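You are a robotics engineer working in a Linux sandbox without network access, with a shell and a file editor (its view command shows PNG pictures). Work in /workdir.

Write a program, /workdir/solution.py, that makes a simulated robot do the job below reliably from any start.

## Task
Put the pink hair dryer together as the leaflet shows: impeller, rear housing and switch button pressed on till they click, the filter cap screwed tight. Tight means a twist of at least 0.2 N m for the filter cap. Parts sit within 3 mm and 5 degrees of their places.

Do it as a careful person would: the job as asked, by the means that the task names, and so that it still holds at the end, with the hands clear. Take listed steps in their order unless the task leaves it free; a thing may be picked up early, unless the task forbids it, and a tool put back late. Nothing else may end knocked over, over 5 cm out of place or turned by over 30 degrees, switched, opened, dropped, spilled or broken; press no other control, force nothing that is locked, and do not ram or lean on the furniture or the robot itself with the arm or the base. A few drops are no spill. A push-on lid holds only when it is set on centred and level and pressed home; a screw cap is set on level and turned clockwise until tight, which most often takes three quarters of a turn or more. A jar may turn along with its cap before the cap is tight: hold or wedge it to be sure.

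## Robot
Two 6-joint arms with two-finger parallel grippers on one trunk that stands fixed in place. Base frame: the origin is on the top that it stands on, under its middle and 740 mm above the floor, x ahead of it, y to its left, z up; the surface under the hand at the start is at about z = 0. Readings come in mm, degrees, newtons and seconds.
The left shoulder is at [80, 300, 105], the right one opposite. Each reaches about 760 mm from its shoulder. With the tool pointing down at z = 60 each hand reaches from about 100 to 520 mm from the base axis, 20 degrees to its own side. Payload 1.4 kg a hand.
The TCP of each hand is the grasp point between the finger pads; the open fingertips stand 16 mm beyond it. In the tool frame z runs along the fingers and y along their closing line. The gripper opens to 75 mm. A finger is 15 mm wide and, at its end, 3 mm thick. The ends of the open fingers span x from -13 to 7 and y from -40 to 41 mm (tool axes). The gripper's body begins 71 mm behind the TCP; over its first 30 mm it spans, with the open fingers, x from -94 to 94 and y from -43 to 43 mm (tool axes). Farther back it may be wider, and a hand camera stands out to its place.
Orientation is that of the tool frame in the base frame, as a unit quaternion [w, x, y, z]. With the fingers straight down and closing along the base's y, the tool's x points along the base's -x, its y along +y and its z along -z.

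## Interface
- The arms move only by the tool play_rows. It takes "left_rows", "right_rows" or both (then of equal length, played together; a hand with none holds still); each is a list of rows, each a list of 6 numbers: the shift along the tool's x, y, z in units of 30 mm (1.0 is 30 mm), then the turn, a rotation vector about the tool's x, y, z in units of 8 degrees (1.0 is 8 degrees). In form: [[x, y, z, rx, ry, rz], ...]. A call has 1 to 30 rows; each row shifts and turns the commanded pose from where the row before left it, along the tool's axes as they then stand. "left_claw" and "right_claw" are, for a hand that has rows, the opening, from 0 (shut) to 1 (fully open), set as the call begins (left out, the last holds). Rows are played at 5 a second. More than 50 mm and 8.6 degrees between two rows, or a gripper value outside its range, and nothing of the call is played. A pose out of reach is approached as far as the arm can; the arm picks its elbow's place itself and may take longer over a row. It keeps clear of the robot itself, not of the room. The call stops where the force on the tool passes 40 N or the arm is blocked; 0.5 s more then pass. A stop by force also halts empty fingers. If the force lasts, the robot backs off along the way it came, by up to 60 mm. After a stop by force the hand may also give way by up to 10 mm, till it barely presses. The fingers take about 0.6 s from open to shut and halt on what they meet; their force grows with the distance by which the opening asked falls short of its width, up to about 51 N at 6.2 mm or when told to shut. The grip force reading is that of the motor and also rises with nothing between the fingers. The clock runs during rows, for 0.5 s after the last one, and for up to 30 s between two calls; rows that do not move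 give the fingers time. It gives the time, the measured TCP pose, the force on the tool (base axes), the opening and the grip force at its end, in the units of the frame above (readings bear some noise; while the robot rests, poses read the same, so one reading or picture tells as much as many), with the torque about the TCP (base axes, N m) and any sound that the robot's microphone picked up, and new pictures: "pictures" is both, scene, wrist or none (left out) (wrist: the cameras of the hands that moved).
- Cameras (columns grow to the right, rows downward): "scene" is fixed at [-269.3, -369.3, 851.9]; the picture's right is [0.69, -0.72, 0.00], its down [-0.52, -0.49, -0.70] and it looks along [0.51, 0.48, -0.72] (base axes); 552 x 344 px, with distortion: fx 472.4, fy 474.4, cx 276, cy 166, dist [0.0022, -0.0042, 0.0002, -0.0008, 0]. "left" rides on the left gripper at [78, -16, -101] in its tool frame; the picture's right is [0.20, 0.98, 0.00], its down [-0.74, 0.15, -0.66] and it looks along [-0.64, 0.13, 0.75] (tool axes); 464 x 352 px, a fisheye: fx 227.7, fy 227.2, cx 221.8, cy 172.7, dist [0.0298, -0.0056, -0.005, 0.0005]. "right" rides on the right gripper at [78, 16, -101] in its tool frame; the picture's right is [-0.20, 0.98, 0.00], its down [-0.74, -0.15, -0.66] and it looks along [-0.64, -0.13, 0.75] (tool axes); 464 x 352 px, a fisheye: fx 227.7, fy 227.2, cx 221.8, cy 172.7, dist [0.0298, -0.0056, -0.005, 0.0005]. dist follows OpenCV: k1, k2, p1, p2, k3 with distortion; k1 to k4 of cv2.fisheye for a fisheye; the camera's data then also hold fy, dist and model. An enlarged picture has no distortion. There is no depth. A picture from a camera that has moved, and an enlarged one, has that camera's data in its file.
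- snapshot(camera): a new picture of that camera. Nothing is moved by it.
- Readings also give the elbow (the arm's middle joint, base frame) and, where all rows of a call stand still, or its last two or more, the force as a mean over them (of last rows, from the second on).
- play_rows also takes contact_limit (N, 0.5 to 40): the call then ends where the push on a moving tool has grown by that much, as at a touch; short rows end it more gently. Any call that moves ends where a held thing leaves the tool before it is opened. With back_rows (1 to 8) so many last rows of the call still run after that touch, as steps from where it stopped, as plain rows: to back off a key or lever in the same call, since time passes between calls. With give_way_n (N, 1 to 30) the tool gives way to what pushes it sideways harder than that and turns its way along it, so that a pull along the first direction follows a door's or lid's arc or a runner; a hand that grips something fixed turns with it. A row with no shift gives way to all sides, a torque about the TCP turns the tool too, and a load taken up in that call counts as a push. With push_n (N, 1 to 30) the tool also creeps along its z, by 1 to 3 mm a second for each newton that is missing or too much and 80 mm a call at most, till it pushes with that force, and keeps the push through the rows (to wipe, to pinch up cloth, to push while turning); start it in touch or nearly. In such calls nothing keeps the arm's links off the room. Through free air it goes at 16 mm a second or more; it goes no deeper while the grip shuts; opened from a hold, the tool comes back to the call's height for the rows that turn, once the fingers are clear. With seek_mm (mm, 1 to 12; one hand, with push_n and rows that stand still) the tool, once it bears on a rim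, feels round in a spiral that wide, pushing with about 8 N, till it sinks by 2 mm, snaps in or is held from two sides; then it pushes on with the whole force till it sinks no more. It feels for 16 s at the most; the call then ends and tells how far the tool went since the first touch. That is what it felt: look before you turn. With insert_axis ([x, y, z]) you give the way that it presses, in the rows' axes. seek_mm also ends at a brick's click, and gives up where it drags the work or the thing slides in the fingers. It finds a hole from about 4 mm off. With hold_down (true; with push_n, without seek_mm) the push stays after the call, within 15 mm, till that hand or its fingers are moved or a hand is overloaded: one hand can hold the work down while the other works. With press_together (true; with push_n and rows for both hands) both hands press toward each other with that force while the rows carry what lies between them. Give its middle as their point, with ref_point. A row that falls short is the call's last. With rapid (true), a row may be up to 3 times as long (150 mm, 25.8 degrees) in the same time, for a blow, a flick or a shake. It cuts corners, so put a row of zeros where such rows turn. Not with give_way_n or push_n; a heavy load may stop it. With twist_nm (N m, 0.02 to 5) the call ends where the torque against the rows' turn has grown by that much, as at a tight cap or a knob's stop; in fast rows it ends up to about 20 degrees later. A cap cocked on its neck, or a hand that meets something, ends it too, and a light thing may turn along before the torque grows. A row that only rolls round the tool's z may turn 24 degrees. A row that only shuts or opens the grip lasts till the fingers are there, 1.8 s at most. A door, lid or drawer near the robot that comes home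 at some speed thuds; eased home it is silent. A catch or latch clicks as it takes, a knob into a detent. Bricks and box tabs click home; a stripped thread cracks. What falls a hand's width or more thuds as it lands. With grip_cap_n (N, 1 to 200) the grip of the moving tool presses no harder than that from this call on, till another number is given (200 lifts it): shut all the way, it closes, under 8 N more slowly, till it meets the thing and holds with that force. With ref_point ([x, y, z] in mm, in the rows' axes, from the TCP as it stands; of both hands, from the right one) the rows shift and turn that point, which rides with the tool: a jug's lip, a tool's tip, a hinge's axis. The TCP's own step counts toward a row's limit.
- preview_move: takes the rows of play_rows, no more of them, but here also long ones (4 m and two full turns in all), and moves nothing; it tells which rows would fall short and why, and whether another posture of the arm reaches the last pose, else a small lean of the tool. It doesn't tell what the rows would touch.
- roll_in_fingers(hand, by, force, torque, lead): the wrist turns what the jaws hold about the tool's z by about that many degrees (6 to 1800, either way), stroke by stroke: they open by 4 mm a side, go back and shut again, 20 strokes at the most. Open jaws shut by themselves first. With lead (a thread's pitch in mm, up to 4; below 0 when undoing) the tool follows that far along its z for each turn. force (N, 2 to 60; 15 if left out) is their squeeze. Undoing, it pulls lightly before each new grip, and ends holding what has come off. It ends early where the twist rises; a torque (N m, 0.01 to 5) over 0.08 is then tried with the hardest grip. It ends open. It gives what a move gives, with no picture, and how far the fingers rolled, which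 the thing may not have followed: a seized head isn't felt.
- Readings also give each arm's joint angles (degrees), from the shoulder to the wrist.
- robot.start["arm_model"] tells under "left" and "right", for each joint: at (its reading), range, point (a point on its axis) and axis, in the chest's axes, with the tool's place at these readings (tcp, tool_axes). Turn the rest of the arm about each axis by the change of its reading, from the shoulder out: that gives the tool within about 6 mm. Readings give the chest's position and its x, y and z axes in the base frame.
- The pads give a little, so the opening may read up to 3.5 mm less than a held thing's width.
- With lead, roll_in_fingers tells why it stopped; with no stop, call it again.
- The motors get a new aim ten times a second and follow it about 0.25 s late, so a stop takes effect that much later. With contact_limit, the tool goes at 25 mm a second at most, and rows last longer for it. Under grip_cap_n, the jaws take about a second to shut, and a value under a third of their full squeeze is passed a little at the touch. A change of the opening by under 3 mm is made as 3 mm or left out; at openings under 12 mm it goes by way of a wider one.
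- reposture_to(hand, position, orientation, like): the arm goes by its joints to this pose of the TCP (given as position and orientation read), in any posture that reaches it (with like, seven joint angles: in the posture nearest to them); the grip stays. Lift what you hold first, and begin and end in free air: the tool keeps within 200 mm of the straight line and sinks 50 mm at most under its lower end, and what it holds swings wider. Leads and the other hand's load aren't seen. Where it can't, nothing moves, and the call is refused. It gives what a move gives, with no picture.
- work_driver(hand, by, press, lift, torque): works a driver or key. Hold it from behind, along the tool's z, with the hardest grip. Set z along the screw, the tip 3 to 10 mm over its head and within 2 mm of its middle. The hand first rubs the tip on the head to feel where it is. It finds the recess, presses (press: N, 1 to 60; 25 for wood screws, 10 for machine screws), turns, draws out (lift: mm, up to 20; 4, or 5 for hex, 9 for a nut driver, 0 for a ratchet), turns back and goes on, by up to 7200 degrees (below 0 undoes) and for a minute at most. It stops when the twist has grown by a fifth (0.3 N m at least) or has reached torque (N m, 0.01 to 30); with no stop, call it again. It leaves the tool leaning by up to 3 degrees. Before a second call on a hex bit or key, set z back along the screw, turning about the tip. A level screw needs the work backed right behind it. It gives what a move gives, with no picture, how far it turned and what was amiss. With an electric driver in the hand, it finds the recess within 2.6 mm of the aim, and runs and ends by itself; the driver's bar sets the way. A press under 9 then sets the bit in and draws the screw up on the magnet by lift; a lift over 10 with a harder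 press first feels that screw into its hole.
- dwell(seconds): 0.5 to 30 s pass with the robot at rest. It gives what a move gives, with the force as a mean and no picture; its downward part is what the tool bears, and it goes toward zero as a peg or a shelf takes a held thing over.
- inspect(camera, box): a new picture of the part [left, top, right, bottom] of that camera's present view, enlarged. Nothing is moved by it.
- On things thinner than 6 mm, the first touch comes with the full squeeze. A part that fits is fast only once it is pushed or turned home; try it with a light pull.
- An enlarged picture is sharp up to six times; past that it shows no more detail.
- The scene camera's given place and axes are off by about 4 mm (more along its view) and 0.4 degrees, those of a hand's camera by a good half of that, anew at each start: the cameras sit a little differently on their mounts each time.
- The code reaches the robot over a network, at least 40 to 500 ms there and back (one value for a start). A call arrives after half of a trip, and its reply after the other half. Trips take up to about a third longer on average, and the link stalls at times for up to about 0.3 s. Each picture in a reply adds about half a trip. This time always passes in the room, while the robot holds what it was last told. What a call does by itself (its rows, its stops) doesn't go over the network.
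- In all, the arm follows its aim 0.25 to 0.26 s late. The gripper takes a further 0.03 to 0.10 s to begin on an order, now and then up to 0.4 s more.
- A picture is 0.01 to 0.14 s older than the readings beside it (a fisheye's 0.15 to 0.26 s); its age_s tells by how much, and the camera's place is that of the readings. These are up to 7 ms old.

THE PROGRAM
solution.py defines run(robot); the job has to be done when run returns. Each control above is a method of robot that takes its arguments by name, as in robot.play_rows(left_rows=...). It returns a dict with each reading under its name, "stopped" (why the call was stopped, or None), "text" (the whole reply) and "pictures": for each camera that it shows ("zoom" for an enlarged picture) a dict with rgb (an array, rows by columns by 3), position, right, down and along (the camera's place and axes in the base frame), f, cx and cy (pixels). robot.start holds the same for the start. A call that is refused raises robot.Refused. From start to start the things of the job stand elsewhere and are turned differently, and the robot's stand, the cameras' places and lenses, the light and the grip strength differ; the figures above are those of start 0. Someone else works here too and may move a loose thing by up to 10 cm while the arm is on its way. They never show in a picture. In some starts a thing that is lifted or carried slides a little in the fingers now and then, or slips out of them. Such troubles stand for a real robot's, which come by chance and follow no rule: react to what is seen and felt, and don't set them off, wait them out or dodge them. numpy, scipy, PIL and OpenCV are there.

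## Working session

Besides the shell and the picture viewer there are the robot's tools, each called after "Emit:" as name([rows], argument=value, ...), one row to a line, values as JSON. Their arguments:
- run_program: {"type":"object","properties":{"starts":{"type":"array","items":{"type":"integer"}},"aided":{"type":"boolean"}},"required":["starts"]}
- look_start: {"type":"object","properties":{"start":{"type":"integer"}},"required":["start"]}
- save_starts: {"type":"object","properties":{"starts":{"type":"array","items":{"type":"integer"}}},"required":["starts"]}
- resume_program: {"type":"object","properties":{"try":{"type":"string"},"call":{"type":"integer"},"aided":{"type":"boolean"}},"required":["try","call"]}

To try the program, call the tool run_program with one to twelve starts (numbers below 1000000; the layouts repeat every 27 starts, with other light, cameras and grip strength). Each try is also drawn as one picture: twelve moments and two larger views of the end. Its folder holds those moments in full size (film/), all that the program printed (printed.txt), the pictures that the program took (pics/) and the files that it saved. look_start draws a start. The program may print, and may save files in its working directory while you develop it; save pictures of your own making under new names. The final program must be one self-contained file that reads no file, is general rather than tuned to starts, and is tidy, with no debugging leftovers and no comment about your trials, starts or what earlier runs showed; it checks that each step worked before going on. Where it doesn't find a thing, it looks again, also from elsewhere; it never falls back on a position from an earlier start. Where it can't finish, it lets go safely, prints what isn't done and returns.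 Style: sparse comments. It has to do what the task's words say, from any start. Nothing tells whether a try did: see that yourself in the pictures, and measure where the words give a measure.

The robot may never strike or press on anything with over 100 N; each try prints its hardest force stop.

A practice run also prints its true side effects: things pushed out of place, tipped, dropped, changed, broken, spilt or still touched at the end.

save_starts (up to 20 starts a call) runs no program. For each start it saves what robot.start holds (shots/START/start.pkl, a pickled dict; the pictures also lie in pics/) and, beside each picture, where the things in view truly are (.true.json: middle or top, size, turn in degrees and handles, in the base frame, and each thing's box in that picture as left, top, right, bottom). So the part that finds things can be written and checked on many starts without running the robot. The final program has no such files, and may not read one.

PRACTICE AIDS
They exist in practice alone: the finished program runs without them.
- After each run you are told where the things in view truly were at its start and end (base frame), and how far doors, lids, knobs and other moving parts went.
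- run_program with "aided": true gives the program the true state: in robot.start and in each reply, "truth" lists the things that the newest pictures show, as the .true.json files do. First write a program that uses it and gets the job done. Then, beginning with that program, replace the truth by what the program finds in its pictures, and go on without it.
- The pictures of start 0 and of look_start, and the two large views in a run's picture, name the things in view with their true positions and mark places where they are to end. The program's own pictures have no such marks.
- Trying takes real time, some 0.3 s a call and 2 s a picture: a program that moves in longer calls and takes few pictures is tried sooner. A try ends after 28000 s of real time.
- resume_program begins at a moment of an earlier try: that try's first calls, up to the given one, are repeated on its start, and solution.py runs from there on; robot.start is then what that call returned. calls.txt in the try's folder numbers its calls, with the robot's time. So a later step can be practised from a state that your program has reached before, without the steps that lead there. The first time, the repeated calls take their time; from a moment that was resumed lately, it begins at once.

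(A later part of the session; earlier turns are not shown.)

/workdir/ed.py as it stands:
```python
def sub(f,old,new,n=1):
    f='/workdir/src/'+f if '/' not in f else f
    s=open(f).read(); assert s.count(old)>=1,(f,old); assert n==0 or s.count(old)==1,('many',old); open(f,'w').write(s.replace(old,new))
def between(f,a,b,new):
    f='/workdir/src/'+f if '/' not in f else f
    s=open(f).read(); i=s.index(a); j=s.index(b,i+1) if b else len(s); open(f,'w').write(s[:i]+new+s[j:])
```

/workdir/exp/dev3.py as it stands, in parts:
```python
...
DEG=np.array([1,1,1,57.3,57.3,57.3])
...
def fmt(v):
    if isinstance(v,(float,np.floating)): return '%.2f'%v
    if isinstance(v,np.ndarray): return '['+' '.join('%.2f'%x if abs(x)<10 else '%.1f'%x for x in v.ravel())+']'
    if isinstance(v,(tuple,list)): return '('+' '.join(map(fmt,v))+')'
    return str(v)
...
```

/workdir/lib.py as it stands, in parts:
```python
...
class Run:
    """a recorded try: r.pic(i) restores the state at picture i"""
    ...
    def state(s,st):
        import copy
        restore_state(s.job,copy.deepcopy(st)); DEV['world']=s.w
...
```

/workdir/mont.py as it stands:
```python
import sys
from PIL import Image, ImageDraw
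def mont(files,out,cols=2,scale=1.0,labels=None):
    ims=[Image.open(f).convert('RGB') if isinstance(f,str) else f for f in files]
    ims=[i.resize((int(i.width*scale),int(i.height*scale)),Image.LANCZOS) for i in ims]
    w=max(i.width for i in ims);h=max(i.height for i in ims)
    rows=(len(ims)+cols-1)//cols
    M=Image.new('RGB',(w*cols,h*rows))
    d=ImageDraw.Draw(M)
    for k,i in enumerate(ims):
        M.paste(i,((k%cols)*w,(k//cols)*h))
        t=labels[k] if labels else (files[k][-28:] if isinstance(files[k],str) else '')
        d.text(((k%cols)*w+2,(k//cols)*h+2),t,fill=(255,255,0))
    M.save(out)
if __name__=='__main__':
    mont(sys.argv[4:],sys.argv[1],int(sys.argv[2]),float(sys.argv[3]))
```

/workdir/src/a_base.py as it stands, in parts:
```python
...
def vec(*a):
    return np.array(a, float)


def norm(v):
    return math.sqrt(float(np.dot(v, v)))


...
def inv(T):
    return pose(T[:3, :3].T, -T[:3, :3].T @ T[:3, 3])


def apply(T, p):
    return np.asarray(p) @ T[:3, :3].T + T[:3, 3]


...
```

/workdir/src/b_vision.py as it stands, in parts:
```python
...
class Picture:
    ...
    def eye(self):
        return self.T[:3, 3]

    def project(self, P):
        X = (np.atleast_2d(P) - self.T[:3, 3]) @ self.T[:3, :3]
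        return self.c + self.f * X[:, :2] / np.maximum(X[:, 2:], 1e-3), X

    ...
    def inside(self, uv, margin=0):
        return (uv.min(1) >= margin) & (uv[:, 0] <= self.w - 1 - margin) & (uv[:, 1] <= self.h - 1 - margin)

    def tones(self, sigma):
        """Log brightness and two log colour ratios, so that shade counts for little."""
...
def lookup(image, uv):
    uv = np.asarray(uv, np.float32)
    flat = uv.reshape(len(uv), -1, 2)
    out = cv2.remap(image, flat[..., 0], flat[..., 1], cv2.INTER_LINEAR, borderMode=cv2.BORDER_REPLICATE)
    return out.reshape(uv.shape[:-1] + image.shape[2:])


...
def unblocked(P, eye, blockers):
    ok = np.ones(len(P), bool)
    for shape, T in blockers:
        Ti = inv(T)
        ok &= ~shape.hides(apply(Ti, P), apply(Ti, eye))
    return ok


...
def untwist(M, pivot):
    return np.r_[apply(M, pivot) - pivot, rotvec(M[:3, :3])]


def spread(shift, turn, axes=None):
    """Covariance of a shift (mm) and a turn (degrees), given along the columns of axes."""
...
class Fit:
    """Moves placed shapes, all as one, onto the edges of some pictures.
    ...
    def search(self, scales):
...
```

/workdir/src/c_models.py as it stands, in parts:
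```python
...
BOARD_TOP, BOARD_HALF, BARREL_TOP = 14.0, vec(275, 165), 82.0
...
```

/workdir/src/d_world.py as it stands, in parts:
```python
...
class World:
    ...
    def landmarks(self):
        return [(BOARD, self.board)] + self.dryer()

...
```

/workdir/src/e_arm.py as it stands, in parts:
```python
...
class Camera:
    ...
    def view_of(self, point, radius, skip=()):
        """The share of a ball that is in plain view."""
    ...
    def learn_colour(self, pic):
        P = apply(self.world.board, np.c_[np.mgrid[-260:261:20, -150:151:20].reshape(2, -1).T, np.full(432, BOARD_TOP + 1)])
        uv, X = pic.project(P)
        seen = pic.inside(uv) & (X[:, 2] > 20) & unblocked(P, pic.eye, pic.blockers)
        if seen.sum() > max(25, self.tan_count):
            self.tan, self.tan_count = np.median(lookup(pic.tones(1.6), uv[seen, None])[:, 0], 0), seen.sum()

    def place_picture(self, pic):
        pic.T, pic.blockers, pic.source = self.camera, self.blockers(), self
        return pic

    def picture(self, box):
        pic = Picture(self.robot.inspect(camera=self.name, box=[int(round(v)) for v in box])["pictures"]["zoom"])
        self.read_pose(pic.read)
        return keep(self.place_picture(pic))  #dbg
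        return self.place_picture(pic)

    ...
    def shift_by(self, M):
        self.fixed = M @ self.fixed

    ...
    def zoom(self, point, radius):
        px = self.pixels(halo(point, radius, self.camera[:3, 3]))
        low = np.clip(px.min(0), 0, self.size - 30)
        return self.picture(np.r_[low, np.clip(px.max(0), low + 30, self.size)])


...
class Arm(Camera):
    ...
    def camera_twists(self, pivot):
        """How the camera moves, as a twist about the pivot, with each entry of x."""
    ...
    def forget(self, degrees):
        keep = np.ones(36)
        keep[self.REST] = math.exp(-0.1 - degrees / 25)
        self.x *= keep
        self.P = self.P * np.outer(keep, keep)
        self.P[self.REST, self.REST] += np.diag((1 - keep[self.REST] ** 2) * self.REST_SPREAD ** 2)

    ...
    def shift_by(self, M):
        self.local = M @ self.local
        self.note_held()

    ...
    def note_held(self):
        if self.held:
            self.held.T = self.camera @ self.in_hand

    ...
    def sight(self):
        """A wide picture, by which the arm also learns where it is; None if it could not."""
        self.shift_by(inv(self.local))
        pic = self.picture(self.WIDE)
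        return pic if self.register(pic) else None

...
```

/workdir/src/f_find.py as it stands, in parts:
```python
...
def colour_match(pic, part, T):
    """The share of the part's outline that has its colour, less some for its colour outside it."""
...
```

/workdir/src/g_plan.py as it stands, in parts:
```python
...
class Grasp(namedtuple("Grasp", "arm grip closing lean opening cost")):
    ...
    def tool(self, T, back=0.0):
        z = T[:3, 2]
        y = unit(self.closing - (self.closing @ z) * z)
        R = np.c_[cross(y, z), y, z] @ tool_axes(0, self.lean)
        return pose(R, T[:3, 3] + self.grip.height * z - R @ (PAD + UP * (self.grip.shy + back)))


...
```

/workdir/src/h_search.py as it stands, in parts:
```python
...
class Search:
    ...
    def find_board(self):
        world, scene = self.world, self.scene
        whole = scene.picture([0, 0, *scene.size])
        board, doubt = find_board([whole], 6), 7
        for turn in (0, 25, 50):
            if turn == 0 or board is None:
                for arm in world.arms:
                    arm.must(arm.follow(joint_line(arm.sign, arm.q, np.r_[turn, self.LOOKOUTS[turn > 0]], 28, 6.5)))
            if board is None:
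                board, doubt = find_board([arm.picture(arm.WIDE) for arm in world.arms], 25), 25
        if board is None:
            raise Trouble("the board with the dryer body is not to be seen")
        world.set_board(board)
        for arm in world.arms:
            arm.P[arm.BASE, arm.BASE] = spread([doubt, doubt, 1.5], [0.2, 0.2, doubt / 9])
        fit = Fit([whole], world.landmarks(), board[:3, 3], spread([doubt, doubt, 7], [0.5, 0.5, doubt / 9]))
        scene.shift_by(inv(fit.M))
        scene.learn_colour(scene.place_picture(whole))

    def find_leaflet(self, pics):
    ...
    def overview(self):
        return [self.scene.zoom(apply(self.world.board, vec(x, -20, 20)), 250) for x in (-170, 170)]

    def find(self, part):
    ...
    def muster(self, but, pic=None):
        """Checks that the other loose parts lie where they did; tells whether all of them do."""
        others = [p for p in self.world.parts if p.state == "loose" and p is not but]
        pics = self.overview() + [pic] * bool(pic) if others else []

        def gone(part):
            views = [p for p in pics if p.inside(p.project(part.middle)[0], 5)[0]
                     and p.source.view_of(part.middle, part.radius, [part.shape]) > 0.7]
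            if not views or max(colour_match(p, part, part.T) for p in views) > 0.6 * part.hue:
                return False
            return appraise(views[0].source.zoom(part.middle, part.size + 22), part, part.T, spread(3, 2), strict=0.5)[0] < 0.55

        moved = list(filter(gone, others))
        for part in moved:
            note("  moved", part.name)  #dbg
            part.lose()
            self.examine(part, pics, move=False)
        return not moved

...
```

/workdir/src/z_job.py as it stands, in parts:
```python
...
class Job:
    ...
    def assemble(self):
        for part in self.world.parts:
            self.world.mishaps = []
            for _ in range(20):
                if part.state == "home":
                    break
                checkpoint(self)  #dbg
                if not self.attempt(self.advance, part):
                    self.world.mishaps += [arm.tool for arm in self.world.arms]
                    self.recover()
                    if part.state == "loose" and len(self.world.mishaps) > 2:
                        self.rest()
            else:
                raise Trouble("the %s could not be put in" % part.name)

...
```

View /workdir/view/a.png

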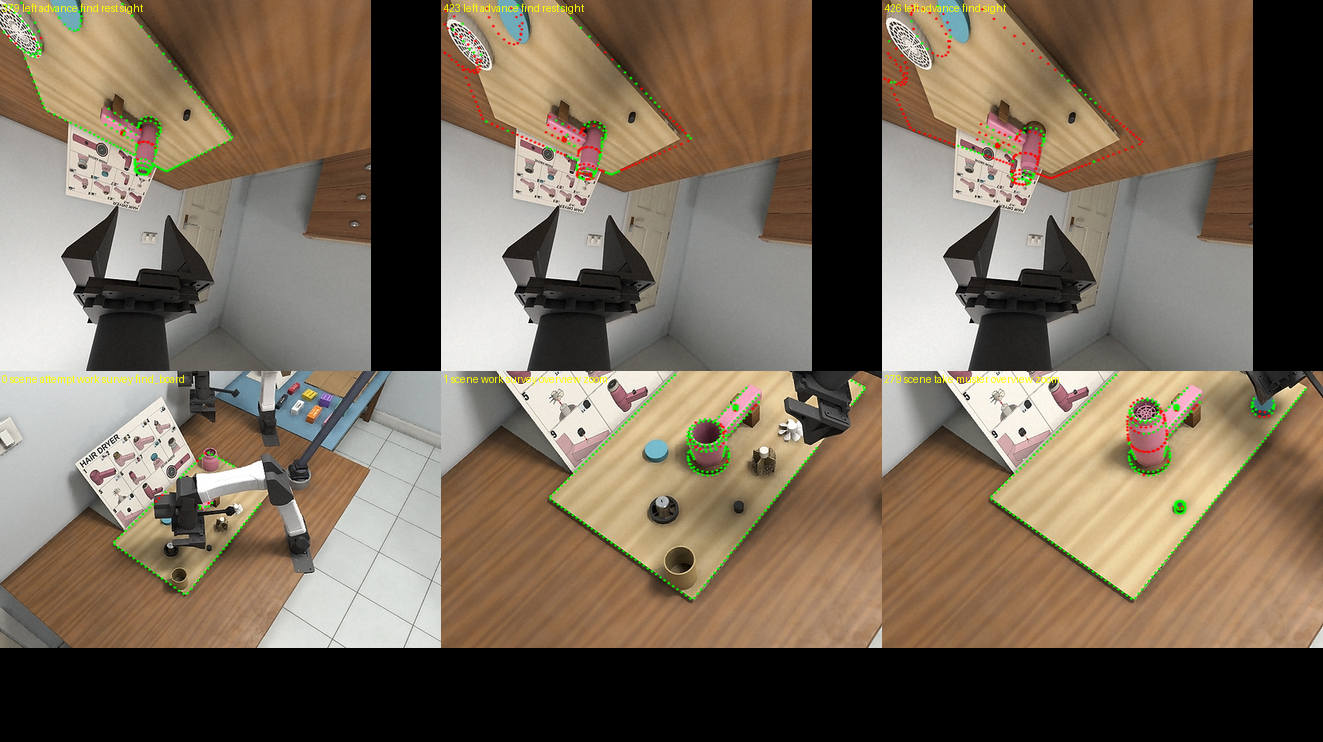

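```bash
cd /workdir && cat > t53.py <<'EOF'
from lib import *
r=Run(25,56); w=r.w
for c,st in r.points[::4]+r.points[-9:-3]:
    a=st['arms'][0]; ev=np.linalg.eigvalsh(a['P'])
    print(c,'eig %.1e %.1e'%(ev[0],ev[-1]),'off',a['x'][:6].round(1),'lash',a['x'][12:18].round(2),'rest',a['x'][18:24].round(1),'base',(a['x'][24:30]*DEG).round(1))
for i in (410,422,423,426):
    a=r.S[i]['state']['arms'][0]; print(i,r.S[i]['tag'],a['x'][:6].round(1),a['x'][6:12].round(2),a['x'][18:24].round(1),(a['x'][24:30]*DEG).round(1),(a['x'][30:]*DEG).round(1),fmt(untwist(a['local'],np.zeros(3))*DEG))
EOF
python t53.py; grep "sight left" runs/025_start56/log.txt | tail -22 | cut -c1-100
```

```text
45 eig 3.5e-07 4.7e+00 off [ 0.5 -0.8 -1.6 -2.8 -0.6 -0.5] lash [-0.16 -0.04 -0.03 -0.02 -0.11 -0.08] rest [ 0.  -0.1 -0.   0.1  0.1 -0.1] base [-9.   9.  -0.2 -0.1  0.1 -0. ]
107 eig 1.7e-06 2.6e+00 off [ 0.2 -0.9 -1.7 -2.8 -0.9 -0.8] lash [-0.16 -0.03 -0.03 -0.02 -0.12 -0.08] rest [ 0. -0. -0.  0. -0. -0.] base [-8.8  8.5 -0.3 -0.1  0.1 -0. ]
171 eig 8.8e-08 2.2e+00 off [ 0.2 -0.9 -1.8 -2.5 -0.9 -0.8] lash [-0.16 -0.03 -0.03 -0.02 -0.12 -0.08] rest [-0.  -0.  -0.1  0.1 -0.  -0. ] base [-8.   8.2 -0.2 -0.1  0.1 -0. ]
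250 eig 7.6e-07 1.7e+00 off [ 0.2 -1.  -1.8 -2.5 -0.9 -0.8] lash [-0.16 -0.03 -0.03 -0.02 -0.12 -0.08] rest [ 0.  0.  0. -0.  0.  0.] base [-7.6  7.9 -0.3 -0.1  0.1 -0. ]
299 eig 1.3e-07 1.4e+00 off [ 0.2 -1.  -2.  -2.5 -0.9 -0.8] lash [-0.17 -0.03 -0.03 -0.02 -0.1  -0.09] rest [-0.  -0.1 -0.1 -0.  -0.1  0.4] base [-7.8  7.9 -0.4 -0.   0.1 -0. ]
344 eig 1.2e-07 1.3e+00 off [ 0.2 -1.1 -2.1 -2.5 -1.  -0.7] lash [-0.17 -0.03 -0.04 -0.03 -0.11 -0.08] rest [ 0.  -0.  -0.   0.  -0.2  0.2] base [-7.6  8.2 -0.5  0.  -0.  -0. ]
393 eig 4.4e-07 1.2e+00 off [ 0.2 -1.1 -2.1 -2.5 -1.  -0.7] lash [-0.17 -0.03 -0.03 -0.03 -0.11 -0.08] rest [-0. -0. -0. -0.  0. -0.] base [-7.6  8.  -0.5  0.  -0.  -0. ]
474 eig 3.5e-07 7.6e-01 off [ 0.3 -0.7 -2.5 -2.3 -0.8 -0.7] lash [-0.17 -0.03 -0.04 -0.03 -0.11 -0.08] rest [ 0.  0.  0.  0. -0. -0.] base [-8.5  8.4 -1.   0.1 -0.1 -0. ]
517 eig 1.2e-07 6.7e-01 off [ 0.2 -0.7 -2.7 -2.1 -0.9 -0.7] lash [-0.16 -0.03 -0.03 -0.03 -0.11 -0.08] rest [ 0.  -0.1 -0.  -0.1 -0.3 -0. ] base [-8.4  8.1 -1.6  0.1 -0.1 -0. ]
574 eig 1.9e-07 5.7e-01 off [ 0.2 -0.7 -2.9 -2.1 -0.9 -0.7] lash [-0.16 -0.03 -0.03 -0.03 -0.11 -0.08] rest [ 0.  -0.1  0.  -0.   0.1 -0.2] base [-8.5  7.8 -1.9  0.1 -0.1 -0. ]
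620 eig 1.2e-07 5.6e-01 off [ 0.  -0.7 -3.4 -2.1 -1.1 -0.8] lash [-0.15 -0.03 -0.02 -0.02 -0.11 -0.08] rest [ 0.1 -0.3 -0.4  0.4 -0.4  0.2] base [-9.   7.4 -1.9  0.3 -0.1 -0. ]
672 eig 2.4e-07 5.6e-01 off [-0.3 -0.5 -3.9 -2.2 -1.3 -0.7] lash [-0.15 -0.03 -0.01 -0.02 -0.11 -0.07] rest [ 0. -0. -0.  0. -0.  0.] base [-10.7   6.4  -1.    0.5  -0.1   0. ]
586 eig 1.7e-07 5.6e-01 off [ 0.2 -0.7 -2.9 -2.1 -0.9 -0.8] lash [-0.16 -0.03 -0.03 -0.03 -0.11 -0.08] rest [-0.   0.1  0.  -0.1 -0.   0.1] base [-8.4  7.7 -2.   0.1 -0.1 -0. ]
596 eig 1.2e-07 5.6e-01 off [ 0.2 -0.7 -3.  -2.1 -0.9 -0.8] lash [-0.16 -0.03 -0.03 -0.03 -0.11 -0.08] rest [ 0.  -0.1 -0.1 -0.  -0.2  0. ] base [-8.5  7.7 -2.   0.2 -0.1 -0. ]
610 eig 1.7e-07 5.6e-01 off [ 0.2 -0.7 -3.1 -2.1 -0.9 -0.7] lash [-0.16 -0.03 -0.03 -0.03 -0.11 -0.08] rest [ 0.   0.  -0.   0.1 -0.   0.1] base [-8.6  7.7 -2.1  0.2 -0.1 -0. ]
620 eig 1.2e-07 5.6e-01 off [ 0.  -0.7 -3.4 -2.1 -1.1 -0.8] lash [-0.15 -0.03 -0.02 -0.02 -0.11 -0.08] rest [ 0.1 -0.3 -0.4  0.4 -0.4  0.2] base [-9.   7.4 -1.9  0.3 -0.1 -0. ]
634 eig 1.7e-07 5.6e-01 off [ 0.  -0.4 -3.3 -2.1 -1.  -0.7] lash [-0.15 -0.03 -0.02 -0.03 -0.11 -0.08] rest [ 0.5 -0.5 -0.6  0.6  0.3  0.6] base [-9.8  7.3 -1.7  0.2 -0.2 -0. ]
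665 eig 2.4e-07 5.6e-01 off [-0.3 -0.5 -3.9 -2.2 -1.3 -0.7] lash [-0.15 -0.03 -0.01 -0.02 -0.11 -0.07] rest [ 0. -0. -0.  0. -0.  0.] base [-10.7   6.4  -1.    0.5  -0.1   0. ]
410 advance fetch take sight [ 0.  -0.7 -3.4 -2.1 -1.1 -0.8] [0.   0.05 0.48 0.2  1.32 0.5 ] [ 0.  -0.1 -0.1  0.1 -0.1  0. ] [-9.   7.4 -1.9  0.3 -0.1 -0. ] [-0.1  0.1  0.   0.1  0.  -0.1] [0.00 0.00 0.00 0.00 0.00 0.00]
422 fetch take look_at zoom [ 0.  -0.4 -3.3 -2.1 -1.  -0.7] [0.   0.05 0.43 0.12 1.35 0.5 ] [ 0.5 -0.5 -0.6  0.6  0.3  0.6] [-9.8  7.3 -1.7  0.2 -0.2 -0. ] [-0.  -0.   0.1  0.1  0.   0. ] [0.00 0.00 0.00 0.00 0.00 0.00]
423 advance find rest sight [ 0.  -0.4 -3.3 -2.1 -1.  -0.7] [0.   0.05 0.43 0.12 1.35 0.5 ] [ 0.1 -0.1 -0.1  0.1  0.   0.1] [-9.8  7.3 -1.7  0.2 -0.2 -0. ] [-0.  -0.   0.1  0.1  0.   0. ] [0.00 0.00 0.00 -0.00 -0.00 0.00]
426 advance find sight [-0.3 -0.5 -3.9 -2.2 -1.3 -0.7] [0.   0.05 0.53 0.32 1.35 0.5 ] [ 0.2 -0.7 -0.9  0.3 -0.4  1. ] [-10.7   6.4  -1.    0.5  -0.1   0. ] [ 0.  -0.2  0.1 -0.   0.   0.1] [0.00 0.00 0.00 -0.00 -0.00 -0.00]
c519 p317    sight left 0.71 163.92 0.91 [-0.60 -0.17 -0.97 0.10 0.20 -0.16]
c533 p330    sight left 0.68 195.54 1.03 [-0.26 -0.94 0.50 -0.25 -0.09 -0.25]
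c536 p333    sight left 0.69 195.46 0.12 [-0.26 0.12 -0.13 0.03 0.03 -0.01]
c543 p339    sight left 0.69 151.78 0.99 [-0.23 0.25 0.11 0.22 -0.03 -0.28]
c547 p342    sight left 0.70 160.98 0.44 [-0.17 -0.52 -0.54 -0.01 0.12 -0.07]
c561 p355    sight left 0.68 196.09 0.43 [-0.16 -0.42 0.45 -0.22 -0.09 0.01]
c564 p358    sight left 0.69 196.04 0.13 [-0.22 0.11 -0.18 0.02 0.04 0.02]
c572 p365    sight left 0.69 151.79 0.87 [-0.11 0.48 0.06 0.27 -0.04 -0.19]
c576 p368    sight left 0.69 162.42 0.41 [0.21 -0.34 -0.52 -0.02 0.08 0.09]
c588 p379    sight left 0.70 195.92 0.74 [-0.21 -0.67 0.67 -0.18 -0.17 -0.19]
c591 p382    sight left 0.70 195.85 0.10 [-0.31 0.08 -0.04 0.02 0.01 -0.01]
c598 p388    sight left 0.69 163.69 0.40 [-0.13 0.19 -0.65 0.11 0.13 0.12]
c612 p401    sight left 0.69 195.84 3.66 [-1.15 -1.48 0.81 -0.36 -0.09 -0.55]
c615 p404    sight left 0.58 196.62 3.84 [-0.39 0.87 0.62 -0.04 -0.16 0.35]
c622 p410    sight left 0.66 162.90 2.23 [0.49 -0.88 1.51 -0.26 -0.31 0.28]
c636 p423    sight left 0.51 196.49 18.39 [0.93 -2.37 4.27 -1.16 -1.00 0.10]
c639 p426    sight left 0.27 196.39 0.11 [0.12 0.12 -0.07 0.01 0.01 0.07]
c647 p433    sight left 0.29 97.75 63.14 [7.48 2.22 8.22 0.51 -2.67 0.17]
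c651 p436    sight left 0.33 197.86 54.62 [-5.35 -6.52 -3.28 -1.24 1.90 -1.54]
c659 p441    sight left 0.00 0.00 0.00 [0.00 0.00 0.00 0.00 0.00 0.00]
c670 p450    sight left 0.05 63.42 0.16 [-0.70 0.23 -0.21 0.05 0.14 0.01]
c675 p455    sight left 0.00 0.00 0.00 [0.00 0.00 0.00 0.00 0.00 0.00]
```

```bash
cd /workdir && sed -n 140,312p src/b_vision.py
```

```text
    """Rows of x, y, z, r that hide what lies behind them."""

    def __init__(self, balls):
        self.centres, self.radii = balls[:, :3], balls[:, 3]

    def hides(self, P, eye):
        D, C = P - eye, self.centres - eye
        dots, far = D @ C.T, (D * D).sum(1)[:, None]
        t = np.clip(dots / far, 0, 1)
        return ((C * C).sum(1) - 2 * t * dots + t * t * far < self.radii ** 2).any(1)


def unblocked(P, eye, blockers):
    ok = np.ones(len(P), bool)
    for shape, T in blockers:
        Ti = inv(T)
        ok &= ~shape.hides(apply(Ti, P), apply(Ti, eye))
    return ok


class Trace:
    """The visible edges of some placed shapes in a picture, and how they move with a small
    shift and turn about a pivot."""

    def __init__(self, pic, placed, pivot, spacing=7.0):
        cols = []
        for k, (shape, T) in enumerate(placed):
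            eye = apply(inv(T), pic.eye)
            depth = max(60.0, float((T[:3, 3] - pic.eye) @ pic.T[:3, 2]))
            P, D, w, ids = shape.edges(eye, spacing * depth / pic.f)
            cols.append((apply(T, P), D @ T[:3, :3].T, w, ids + 1000 * k))
        P, D, w, ids = (np.concatenate(c) for c in zip(*cols))
        uv, X = pic.project(P)
        ok = pic.inside(uv, 3) & (X[:, 2] > 20)
        own = np.ones(len(P), bool)
        own[ok] = unblocked(P[ok], pic.eye, placed)
        self.possible = float(w[own].sum())
        ok &= own
        ok[ok] = unblocked(P[ok], pic.eye, [b for b in pic.blockers if all(b[0] is not s for s, _ in placed)])
        self.pic, self.index = pic, np.flatnonzero(ok)
        self.P, self.uv, self.w, self.ids, X = P[ok], uv[ok], w[ok], ids[ok], X[ok]
        d = D[ok] @ pic.T[:3, :3]
        t = d[:, :2] - X[:, :2] * d[:, 2:] / X[:, 2:]
        length = np.linalg.norm(t, axis=1, keepdims=True)
        self.t = t / (length + 1e-9)
        self.w = self.w * np.minimum(1, length[:, 0] + 0.1)
        self.n = np.c_[-self.t[:, 1], self.t[:, 0]]
        g = np.c_[self.n, -(self.n * X[:, :2]).sum(1) / X[:, 2]] * (pic.f / X[:, 2:])
        self.g = g @ pic.T[:3, :3].T
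        self.J = np.c_[self.g, np.cross(self.P - pivot, self.g)]

    def scan(self, reach, stride=1.0):
        """Edge strength (0 to 1) across each point, at self.s pixels from it."""
        sigma = 0.9 if stride < 1.5 else 1.6 if stride < 3 else 2.8
        m = int(math.ceil(reach / stride)) + 2
        s = np.arange(-m, m + 1) * stride
        side = np.arange(-2, 3) * 1.5
        uv = self.uv[:, None, None] + s[None, :, None, None] * self.n[:, None, None]
        uv = uv + side[None, None, :, None] * self.t[:, None, None]
        v = lookup(self.pic.tones(sigma), uv)
        self.across = v.mean(2)
        g = np.linalg.norm(self.across[:, 2:] - self.across[:, :-2], axis=2) / (2 * stride)
        along = np.linalg.norm(v[:, 1:-1, 3:].mean(2) - v[:, 1:-1, :2].mean(2), axis=2) / 4.5
        g = np.maximum(g - 0.5 * along, 0) * (sigma + 0.6)
        a, b, c = g[:, :-2], g[:, 1:-1], g[:, 2:]
        peak = (b > a) & (b >= c)
        self.s = s[2:-2]
        self.at = self.s + stride * np.where(peak, 0.5 * (a - c) / np.minimum(a - 2 * b + c, -1e-9), 0)
        self.strength = np.where(peak, b * b / (b * b + 0.03 ** 2) * (0.75 + 0.25 * np.minimum(b / 0.25, 1)), 0)
        self.stride = stride
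        return self

    def match(self, shift, sigma):
        """The likeliest edge for each point once it has moved by shift: its place and its worth."""
        p = self.strength * np.exp(-0.5 * ((self.at - shift[:, None]) / sigma) ** 2)
        k = p.argmax(1)
        rows = np.arange(len(k))
        return self.at[rows, k], p[rows, k]

    def table(self, sigma):
        """The worth of each place across each point."""
        m = int(math.ceil(2 * sigma / self.stride))
        padded = np.pad(self.strength, ((0, 0), (m, m)))
        n = self.strength.shape[1]
        return np.max([padded[:, m + k:m + k + n] * math.exp(-0.5 * (k * self.stride / sigma) ** 2)
                       for k in range(-m, m + 1)], axis=0).astype(np.float32)


def twist(d, pivot):
    R = rot(d[3:])
    return pose(R, pivot + d[:3] - R @ pivot)


def untwist(M, pivot):
    return np.r_[apply(M, pivot) - pivot, rotvec(M[:3, :3])]


def spread(shift, turn, axes=None):
    """Covariance of a shift (mm) and a turn (degrees), given along the columns of axes."""
    C = np.diag(np.r_[np.broadcast_to(shift, 3), np.radians(np.broadcast_to(turn, 3))] ** 2.0)
    if axes is None:
        return C
    B = np.kron(np.eye(2), axes)
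    return B @ C @ B.T


class Fit:
    """Moves placed shapes, all as one, onto the edges of some pictures.
    M is the motion found, score the share of their edges that the pictures bear out."""

    DRAWS = np.random.default_rng(0).normal(size=(1500, 6))

    def __init__(self, pics, placed, pivot, prior, start=None, scales=(1.0, 0.5, 0.25), spacing=7.0):
        self.pics, self.placed, self.pivot, self.spacing = pics, placed, np.array(pivot, float), spacing
        self.prior, self.M = prior, np.eye(4) if start is None else start
        self.score = self.seen = self.count = 0.0
        self.H = np.zeros((6, 6))
        self.search(scales)
        for sigmas in ((4, 3, 2.2), (2.2, 1.6, 1.2), (1.2, 1.0)):
            self.polish(sigmas)

    def traces(self, spacing):
        placed = [(s, self.M @ T) for s, T in self.placed]
        out = [Trace(p, placed, apply(self.M, self.pivot), spacing) for p in self.pics]
        self.possible = sum(t.possible for t in out)
        return [t for t in out if len(t.w) > 3]

    def search(self, scales):
        root = np.linalg.cholesky(self.prior)
        for scale in scales:
            traces = self.traces(self.spacing * 1.5)
            if not traces:
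                return
            wide = max(np.percentile(np.linalg.norm(t.J @ root, axis=1), 80) for t in traces) * scale
            if wide < 1.5:
                return
            reach = min(3 * wide + 3, 110)
            for t in traces:
                t.scan(reach, max(1.0, reach / 30))
            here = np.linalg.solve(root, untwist(self.M, self.pivot))
            best, size = np.zeros((1, 6)), 1.3 * scale
            for blur in (0.3, 0.17, 0.1):
                z = (best[:, None] + size * self.DRAWS.reshape(len(best), -1, 6)).reshape(-1, 6)
                z[:len(best)] = best
                worth = -0.004 * ((z + here) ** 2).sum(1)
                total = sum(t.w.sum() for t in traces)
                for t in traces:
                    tab = t.table(max(1.2, blur * min(wide, 30)))
                    k = np.rint(((z @ root.T) @ t.J.T - t.s[0]) / t.stride).astype(int)
                    ok = (k >= 0) & (k < tab.shape[1])
                    worth += (tab[np.arange(len(t.w)), np.clip(k, 0, tab.shape[1] - 1)] * ok) @ t.w / total
                best, size = z[np.argsort(-worth)[:15]], size * 0.35
            self.M = twist(root @ best[0], apply(self.M, self.pivot)) @ self.M

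    def polish(self, sigmas):
        self.last = traces = [t.scan(3 * sigmas[0] + 2) for t in self.traces(self.spacing)]
        if not traces:
            self.score = self.seen = self.count = 0.0
            return
        here, stiff, d = untwist(self.M, self.pivot), np.linalg.inv(self.prior), np.zeros(6)
        for sigma in np.repeat(sigmas, 2):
            H, b = np.zeros((6, 6)), np.zeros(6)
            for t in traces:
                t.found, t.worth = t.match(t.J @ d, sigma)
                w = t.w * t.worth / (0.15 + t.worth) * np.sqrt(t.worth) / (1.5 * sigma) ** 2
                H += t.J.T @ (t.J * w[:, None])
                b += t.J.T @ (w * t.found)
            d = np.linalg.solve(H + stiff, b - stiff @ here)
        self.H = H
        self.M = twist(d, apply(self.M, self.pivot)) @ self.M
        self.count = sum(t.w.sum() for t in traces)
        self.score = sum(t.w @ t.worth for t in traces) / self.count
        self.seen = self.count / max(self.possible, 1e-6)
```

```bash
cd /workdir && cat > t53.py <<'EOF'
from lib import *
r=Run(25,56); w=r.w; a=w.arms[0]
for i in (379,382,401,404,423,426):
    d=r.S[i]; print(i,'T0',fmt(untwist(d['T0']@inv(r.S[379]['T']),d['T'][:3,3])*DEG),'T',fmt(untwist(d['T']@inv(r.S[379]['T']),d['T'][:3,3])*DEG),d['state']['arms'][0]['q'].round(2))
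for c,i in ((610,401),(634,423)):
    r.state(dict(r.points)[c]); a.forget(50); P=a.P.copy()
    pic=r.pic(i,False); a.P=P; a.local=np.eye(4)
    pivot=a.tool[:3,3]; J=a.camera_twists(pivot); C=J@P@J.T+spread(0.05,0.01)
    print('sd',fmt(np.sqrt(np.diag(C))*DEG))
    for pr in (C*1.5+spread(0.3,0.05),3*C+spread(2,0.4),spread(6,1.5)):
        fit=Fit([pic],w.landmarks(),pivot,pr); print(fmt(fit.score),fmt(untwist(inv(fit.M),pivot)*DEG))
    wanted=inv(fit.M)@a.camera; gain=P@J.T@np.linalg.inv(C)
    for k in range(5):
        a.x+=gain@untwist(wanted@inv(a.camera),pivot); print('  res',fmt(untwist(wanted@inv(a.camera),pivot)*DEG))
EOF
python t53.py
```

```text
379 T0 [0.22 0.26 -0.24 0.18 0.17 0.19] T [0.00 0.00 -0.00 0.00 0.00 -0.00] [ 15.31 -40.2   87.71  84.31  87.8   -1.43]
382 T0 [-0.00 0.01 -0.17 0.01 0.01 -0.01] T [-0.50 0.07 -0.11 0.03 0.03 -0.01] [ 15.34 -40.2   87.71  84.31  87.81  -1.43]
401 T0 [-1.08 -0.66 -0.46 0.28 -0.13 -1.50] T [-2.70 -1.05 0.21 -0.08 -0.22 -2.05] [ 18.55 -40.19  87.41  84.31  89.29  -0.51]
404 T0 [-2.75 -1.13 -1.08 -0.10 -0.21 -2.07] T [-4.88 -1.39 -0.34 -0.14 -0.37 -1.72] [ 18.7  -40.17  87.37  84.32  89.48  -0.34]
423 T0 [0.58 -1.05 -10.8 0.56 0.79 -1.66] T [-4.62 -4.89 -7.14 -0.58 -0.22 -1.57] [ 17.1  -39.73  88.23  84.06  87.55  -1.62]
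426 T0 [-4.83 -4.22 -17.2 -0.58 -0.20 -1.36] T [-4.83 -4.22 -17.2 -0.58 -0.20 -1.36] [ 17.06 -39.76  88.26  84.09  87.64  -1.54]
sd [1.09 0.98 1.13 0.31 0.34 0.33]
0.65 [-2.63 -1.20 1.36 -0.58 -0.14 -0.42]
0.68 [-3.90 -1.13 3.24 -0.51 -0.09 -0.43]
0.70 [-4.60 -1.93 4.85 -0.36 0.01 -0.36]
  res [-0.02 0.07 0.00 0.01 0.02 0.00]
  res [-0.00 -0.00 0.01 0.00 0.00 -0.00]
  res [-0.00 0.00 0.00 0.00 0.00 -0.00]
  res [-0.00 0.00 0.00 0.00 0.00 -0.00]
  res [-0.00 0.00 0.00 0.00 0.00 -0.00]
sd [1.09 0.97 1.11 0.30 0.34 0.33]
0.29 [0.54 -1.93 1.80 -0.45 -0.49 -0.56]
0.30 [0.88 -2.56 1.26 -0.37 -0.64 -0.71]
0.41 [3.03 -6.61 9.57 1.08 -1.11 -1.56]
  res [0.05 0.35 0.02 0.01 0.04 0.01]
  res [0.00 0.00 0.01 0.00 0.00 -0.00]
  res [-0.00 0.00 0.00 -0.00 0.00 -0.00]
  res [-0.00 0.00 0.00 -0.00 0.00 -0.00]
  res [-0.00 0.00 0.00 -0.00 0.00 -0.00]
```

```bash
cd /workdir && cat > e1.py <<'EOF'
from ed import *
sub('e_arm.py','''        self.shift_by(inv(self.local))
        pic = self.picture(self.WIDE)''','''        self.local = np.eye(4)
        self.note_held()
        pic = self.picture(self.WIDE)''')
EOF
python e1.py; cat > t54.py <<'EOF'
from lib import *
import re
def med(w,pics):
    P = apply(w.board, np.c_[np.mgrid[-260:261:20, -150:151:20].reshape(2, -1).T, np.full(432, BOARD_TOP + 1)]); V=[]
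    for pic in pics:
        uv, X = pic.project(P); seen = pic.inside(uv) & (X[:, 2] > 20) & unblocked(P, pic.eye, pic.blockers)
        if seen.any(): V.append(lookup(pic.tones(1.6), uv[seen, None])[:, 0])
    return np.median(np.vstack(V),0)
res={}
for f in sorted(glob.glob('runs/02[1245]_*/shots.pkl')):
    n,s=map(int,re.findall(r'\d+',f)); r=Run(n,s); w=r.w
    idx=[i for i,d in enumerate(r.S) if 'muster overview' in d['tag']][:12]
    early=med(w,[r.pic(1),r.pic(2)]); first=r.job.search.scene.tan.copy()
    for i,j in zip(idx[::2],idx[1::2]):
        pics=[r.pic(i),r.pic(j)]; now=med(w,pics); sc=pics[0].source
        for part in w.parts:
            if part.state!='loose': continue
            views=[p for p in pics if p.inside(p.project(part.middle)[0], 5)[0] and sc.view_of(part.middle, part.radius, [part.shape]) > 0.7]
            if not views: continue
            out=[]
            for tan in(first,early,now):
                sc.tan=tan
                for p in views: p.shares=None
                out.append(max(colour_match(p,part,part.T) for p in views))
            res.setdefault(part.name,[]).append(out)
    res.setdefault('tan',[]).append(np.r_[early-first,now-first])
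T=np.array(res.pop('tan')); print(np.percentile(T,(0,10,50,90,100),axis=0))
for k,v in res.items(): print(k,len(v),*[fmt(np.percentile(v,p,axis=0)) for p in(3,10,50)])
EOF
python t54.py
```

```text
[[-0.13 -0.   -0.05 -0.14 -0.01 -0.04]
 [-0.05 -0.   -0.01  0.01 -0.01 -0.01]
 [ 0.06  0.   -0.    0.1  -0.   -0.01]
 [ 0.19  0.    0.    0.23  0.    0.  ]
 [ 0.32  0.02  0.    0.33  0.01  0.01]]
mica liner 45 [0.02 0.03 0.03] [0.61 0.65 0.65] [0.80 0.81 0.80]
dryer motor 196 [0.40 0.43 0.44] [0.49 0.53 0.55] [0.63 0.65 0.67]
dryer impeller 211 [0.62 0.60 0.59] [0.71 0.70 0.69] [0.88 0.87 0.87]
switch button 198 [0.24 0.34 0.38] [0.28 0.39 0.43] [0.53 0.57 0.62]
heater core 102 [0.27 0.28 0.29] [0.31 0.33 0.32] [0.53 0.52 0.52]
rear housing 171 [0.72 0.72 0.72] [0.87 0.88 0.88] [0.94 0.94 0.94]
lint filter 164 [0.55 0.55 0.55] [0.76 0.76 0.76] [0.90 0.90 0.90]
filter cap 165 [0.78 0.78 0.78] [0.86 0.86 0.86] [0.92 0.92 0.92]
```

```bash
cd /workdir && cat > e1.py <<'EOF'
from ed import *
sub('h_search.py','''        return [self.scene.zoom(apply(self.world.board, vec(x, -20, 20)), 250) for x in (-170, 170)]
''','''        pics = [self.scene.zoom(apply(self.world.board, vec(x, -20, 20)), 250) for x in (-170, 170)]
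        self.scene.tan_count = 0
        for pic in pics:
            self.scene.learn_colour(pic)
        return pics
''')
sub('h_search.py','''        scene.learn_colour(scene.place_picture(whole))
''','')
sub('h_search.py','''        """Checks that the other loose parts lie where they did; tells whether all of them do."""
        others = [p for p in self.world.parts if p.state == "loose" and p is not but]
''','''        """Tells whether the other loose parts lie where they did; one that was once missed in error is left out."""
        others = [p for p in self.world.parts if p.state == "loose" and p is not but
                  and (p.last_seen is None or norm(p.middle - p.last_seen) > 6)]
''')
sub('h_search.py','''spread(3, 2), strict=0.5)[0] < 0.55''','''spread(3, 2), strict=0.3)[0] < 0.55''')
sub('z_job.py','range(20)','range(25)')
EOF
python e1.py; grep -H " sight " runs/02[1245]_*/log.txt | awk '$5<0.5 && $6>25 || $7>20' | cut -c6-130 | grep -v 025_start56 | head -60; for f in runs/02[1245]_*/log.txt; do echo -n "$(grep -c 'sight left' $f)/$(grep -c 'sight right' $f) "; done
```

```text
021_start0/log.txt:c171 p91    sight left 0.49 148.54 1.60 [0.43 0.97 -0.21 0.19 0.04 0.45]
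021_start3/log.txt:c23 p12    sight right 0.49 159.62 3.10 [2.04 2.08 0.90 0.31 -0.21 0.25]
021_start3/log.txt:c733 p266    sight right 0.43 106.19 1.28 [-0.36 1.42 0.52 -0.08 0.13 0.19]
021_start5/log.txt:c23 p12    sight right 0.49 136.75 0.96 [0.13 -2.20 -0.55 -0.13 -0.06 -0.01]
021_start6/log.txt:c21 p11    sight right 0.48 142.55 5.85 [4.02 -3.42 -0.59 -0.83 -0.31 0.05]
021_start6/log.txt:c23 p12    sight right 0.47 138.36 2.96 [0.49 0.88 -0.81 -0.26 -0.11 0.69]
022_start17/log.txt:c12 p6    sight left 0.49 148.01 0.73 [-1.31 -1.74 -0.38 -0.29 -0.12 -0.04]
022_start17/log.txt:c177 p97    sight left 0.47 153.68 0.61 [-1.16 -0.20 0.46 -0.17 -0.04 0.03]
022_start17/log.txt:c194 p107    sight left 0.44 144.43 0.57 [0.65 0.24 -0.01 -0.15 -0.21 0.13]
022_start18/log.txt:c389 p194    sight left 0.48 236.44 1.29 [1.14 0.01 -0.97 -0.13 -0.22 0.04]
022_start23/log.txt:c80 p58    sight left 0.49 127.97 0.55 [-0.18 -1.04 0.44 -0.12 -0.02 -0.17]
022_start23/log.txt:c471 p222    sight left 0.55 195.19 20.16 [1.14 10.4 3.70 -0.81 -0.42 0.24]
022_start25/log.txt:c23 p12    sight right 0.43 130.48 10.48 [-3.57 4.48 1.21 0.35 0.61 0.64]
022_start25/log.txt:c475 p230    sight right 0.46 137.85 5.23 [-2.86 0.97 0.09 0.26 0.41 0.65]
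022_start25/log.txt:c488 p236    sight left 0.41 219.76 1.17 [1.02 -0.82 0.81 -0.18 -0.34 -0.12]
022_start25/log.txt:c676 p297    sight left 0.25 206.98 13.46 [3.56 0.70 2.75 0.39 -1.21 0.13]
022_start25/log.txt:c682 p300    sight left 0.24 205.05 14.60 [3.50 1.49 3.25 0.35 -1.20 0.34]
022_start25/log.txt:c686 p302    sight left 0.39 194.58 0.38 [0.56 -0.48 -0.04 -0.03 -0.15 -0.06]
022_start25/log.txt:c688 p303    sight right 0.46 123.91 3.99 [2.01 -1.07 -0.71 0.26 -0.41 -0.47]
022_start25/log.txt:c711 p312    sight right 0.47 127.76 2.68 [-2.14 -0.02 -0.46 0.13 0.51 0.15]
022_start25/log.txt:c713 p313    sight left 0.48 166.00 3.24 [2.04 -1.45 0.88 -0.30 -0.49 -0.17]
022_start25/log.txt:c717 p316    sight left 0.48 204.44 0.58 [0.07 0.48 0.08 -0.04 -0.09 0.26]
022_start25/log.txt:c719 p317    sight right 0.42 161.57 0.08 [-0.17 -0.16 0.14 0.05 -0.04 -0.03]
022_start25/log.txt:c722 p320    sight left 0.47 204.37 0.66 [-0.60 0.09 -0.36 -0.01 0.09 -0.04]
022_start25/log.txt:c723 p321    sight right 0.40 161.58 0.08 [-0.12 -0.20 0.11 0.01 -0.07 -0.02]
022_start25/log.txt:c733 p330    sight left 0.48 204.32 0.18 [-0.18 -0.06 -0.10 -0.03 -0.03 -0.12]
022_start25/log.txt:c735 p331    sight right 0.39 176.18 14.56 [4.49 -1.90 4.70 0.64 -0.93 0.14]
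022_start25/log.txt:c739 p334    sight right 0.40 161.36 1.94 [-1.82 0.26 -0.09 0.20 0.37 0.20]
022_start25/log.txt:c745 p338    sight left 0.48 206.64 1.01 [0.40 -0.56 0.68 -0.13 -0.27 -0.24]
022_start25/log.txt:c747 p339    sight right 0.38 160.29 10.72 [1.23 -2.23 2.89 -0.06 -0.91 0.59]
022_start25/log.txt:c757 p348    sight right 0.40 161.37 1.15 [-1.13 -0.30 -0.91 -0.21 0.33 -0.01]
022_start25/log.txt:c759 p349    sight left 0.32 234.45 1.10 [0.95 0.56 -1.11 0.11 -0.11 0.08]
022_start25/log.txt:c763 p352    sight left 0.28 278.41 0.37 [0.52 0.30 -0.35 0.09 -0.12 0.13]
022_start25/log.txt:c767 p355    sight left 0.48 201.00 0.18 [0.11 0.32 0.25 0.05 -0.14 0.07]
022_start25/log.txt:c769 p356    sight right 0.49 127.44 7.59 [2.32 0.59 2.03 -0.02 -0.99 0.50]
022_start25/log.txt:c779 p365    sight right 0.41 163.95 3.43 [-2.27 0.41 -0.61 0.06 0.57 0.25]
022_start25/log.txt:c781 p366    sight left 0.26 283.30 0.52 [0.86 0.74 -0.36 0.09 -0.05 0.05]
022_start25/log.txt:c785 p369    sight right 0.40 160.80 1.33 [-1.37 -0.16 -0.77 -0.10 0.37 0.04]
022_start25/log.txt:c787 p370    sight left 0.38 219.85 1.70 [-1.31 -0.60 -0.35 0.15 0.14 -0.40]
022_start25/log.txt:c795 p375    sight left 0.49 202.89 0.99 [0.14 0.82 0.17 0.04 -0.12 0.34]
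022_start25/log.txt:c797 p376    sight right 0.41 151.88 13.16 [5.06 -1.21 3.48 0.32 -1.01 0.06]
022_start25/log.txt:c802 p380    sight right 0.38 160.26 2.71 [-2.09 0.26 -0.59 0.04 0.54 0.17]
022_start25/log.txt:c804 p381    sight left 0.49 137.29 0.63 [-0.38 0.27 -0.47 0.24 -0.03 -0.18]
022_start25/log.txt:c809 p384    sight left 0.36 207.11 0.22 [-0.16 -0.41 0.46 -0.12 -0.04 0.06]
022_start25/log.txt:c820 p394    sight left 0.47 202.64 0.64 [-0.04 -0.02 0.13 0.10 -0.13 -0.26]
022_start25/log.txt:c822 p395    sight right 0.35 173.03 9.20 [-2.52 2.69 6.97 0.74 -0.32 0.35]
022_start25/log.txt:c825 p397    sight right 0.39 161.39 1.06 [-1.36 0.01 -0.14 0.10 0.23 0.23]
022_start25/log.txt:c827 p398    sight left 0.46 182.80 1.55 [-0.81 -0.05 -0.07 -0.10 0.33 0.38]
022_start25/log.txt:c831 p401    sight left 0.48 204.13 2.29 [-0.55 -0.81 0.06 -0.01 -0.04 -0.57]
022_start25/log.txt:c837 p405    sight right 0.40 161.70 1.18 [-1.31 0.53 0.06 0.21 0.26 0.10]
022_start25/log.txt:c849 p415    sight left 0.42 176.01 1.00 [0.46 1.30 0.48 0.22 -0.13 0.10]
022_start25/log.txt:c853 p418    sight left 0.37 223.44 0.87 [0.47 -0.21 0.02 -0.19 0.00 0.29]
022_start25/log.txt:c866 p429    sight left 0.27 199.83 19.90 [-1.22 -3.95 -0.84 -1.33 0.68 -0.39]
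022_start25/log.txt:c869 p430    sight right 0.38 160.32 3.53 [-2.02 1.17 0.43 0.40 0.43 0.30]
022_start25/log.txt:c871 p431    sight left 0.23 207.30 3.70 [0.23 2.14 -0.31 0.55 -0.06 0.36]
022_start25/log.txt:c875 p434    sight left 0.19 182.17 2.76 [-0.85 0.54 -1.83 0.13 0.57 0.20]
022_start25/log.txt:c877 p435    sight right 0.40 161.76 1.40 [-1.47 0.34 -0.28 0.10 0.38 0.05]
022_start25/log.txt:c880 p438    sight left 0.06 58.07 0.42 [0.79 -0.55 -0.06 -0.13 -0.13 -0.16]
022_start25/log.txt:c881 p439    sight right 0.40 161.75 1.56 [-1.56 0.35 -0.37 0.08 0.40 0.08]
022_start25/log.txt:c901 p455    sight right 0.39 155.60 8.08 [0.58 -1.37 2.85 0.03 -0.81 0.43]
26/13 34/12 27/14 30/16 18/28 6/25 26/11 8/22 15/29 37/17 27/15 18/25 29/10 25/10 27/11 12/28 34/12 10/29 28/11 31/13 4/11 13/27 8/22 61/53 29/13 15/28 31/11 10/29 26/7 40/24 7/33 13/31 33/14 30/9 15/29 27/11 31/16 61/21 18/30 9/33 7/22 26/10 24/9 17/34 40/19 11/28 13/28 9/22 
```

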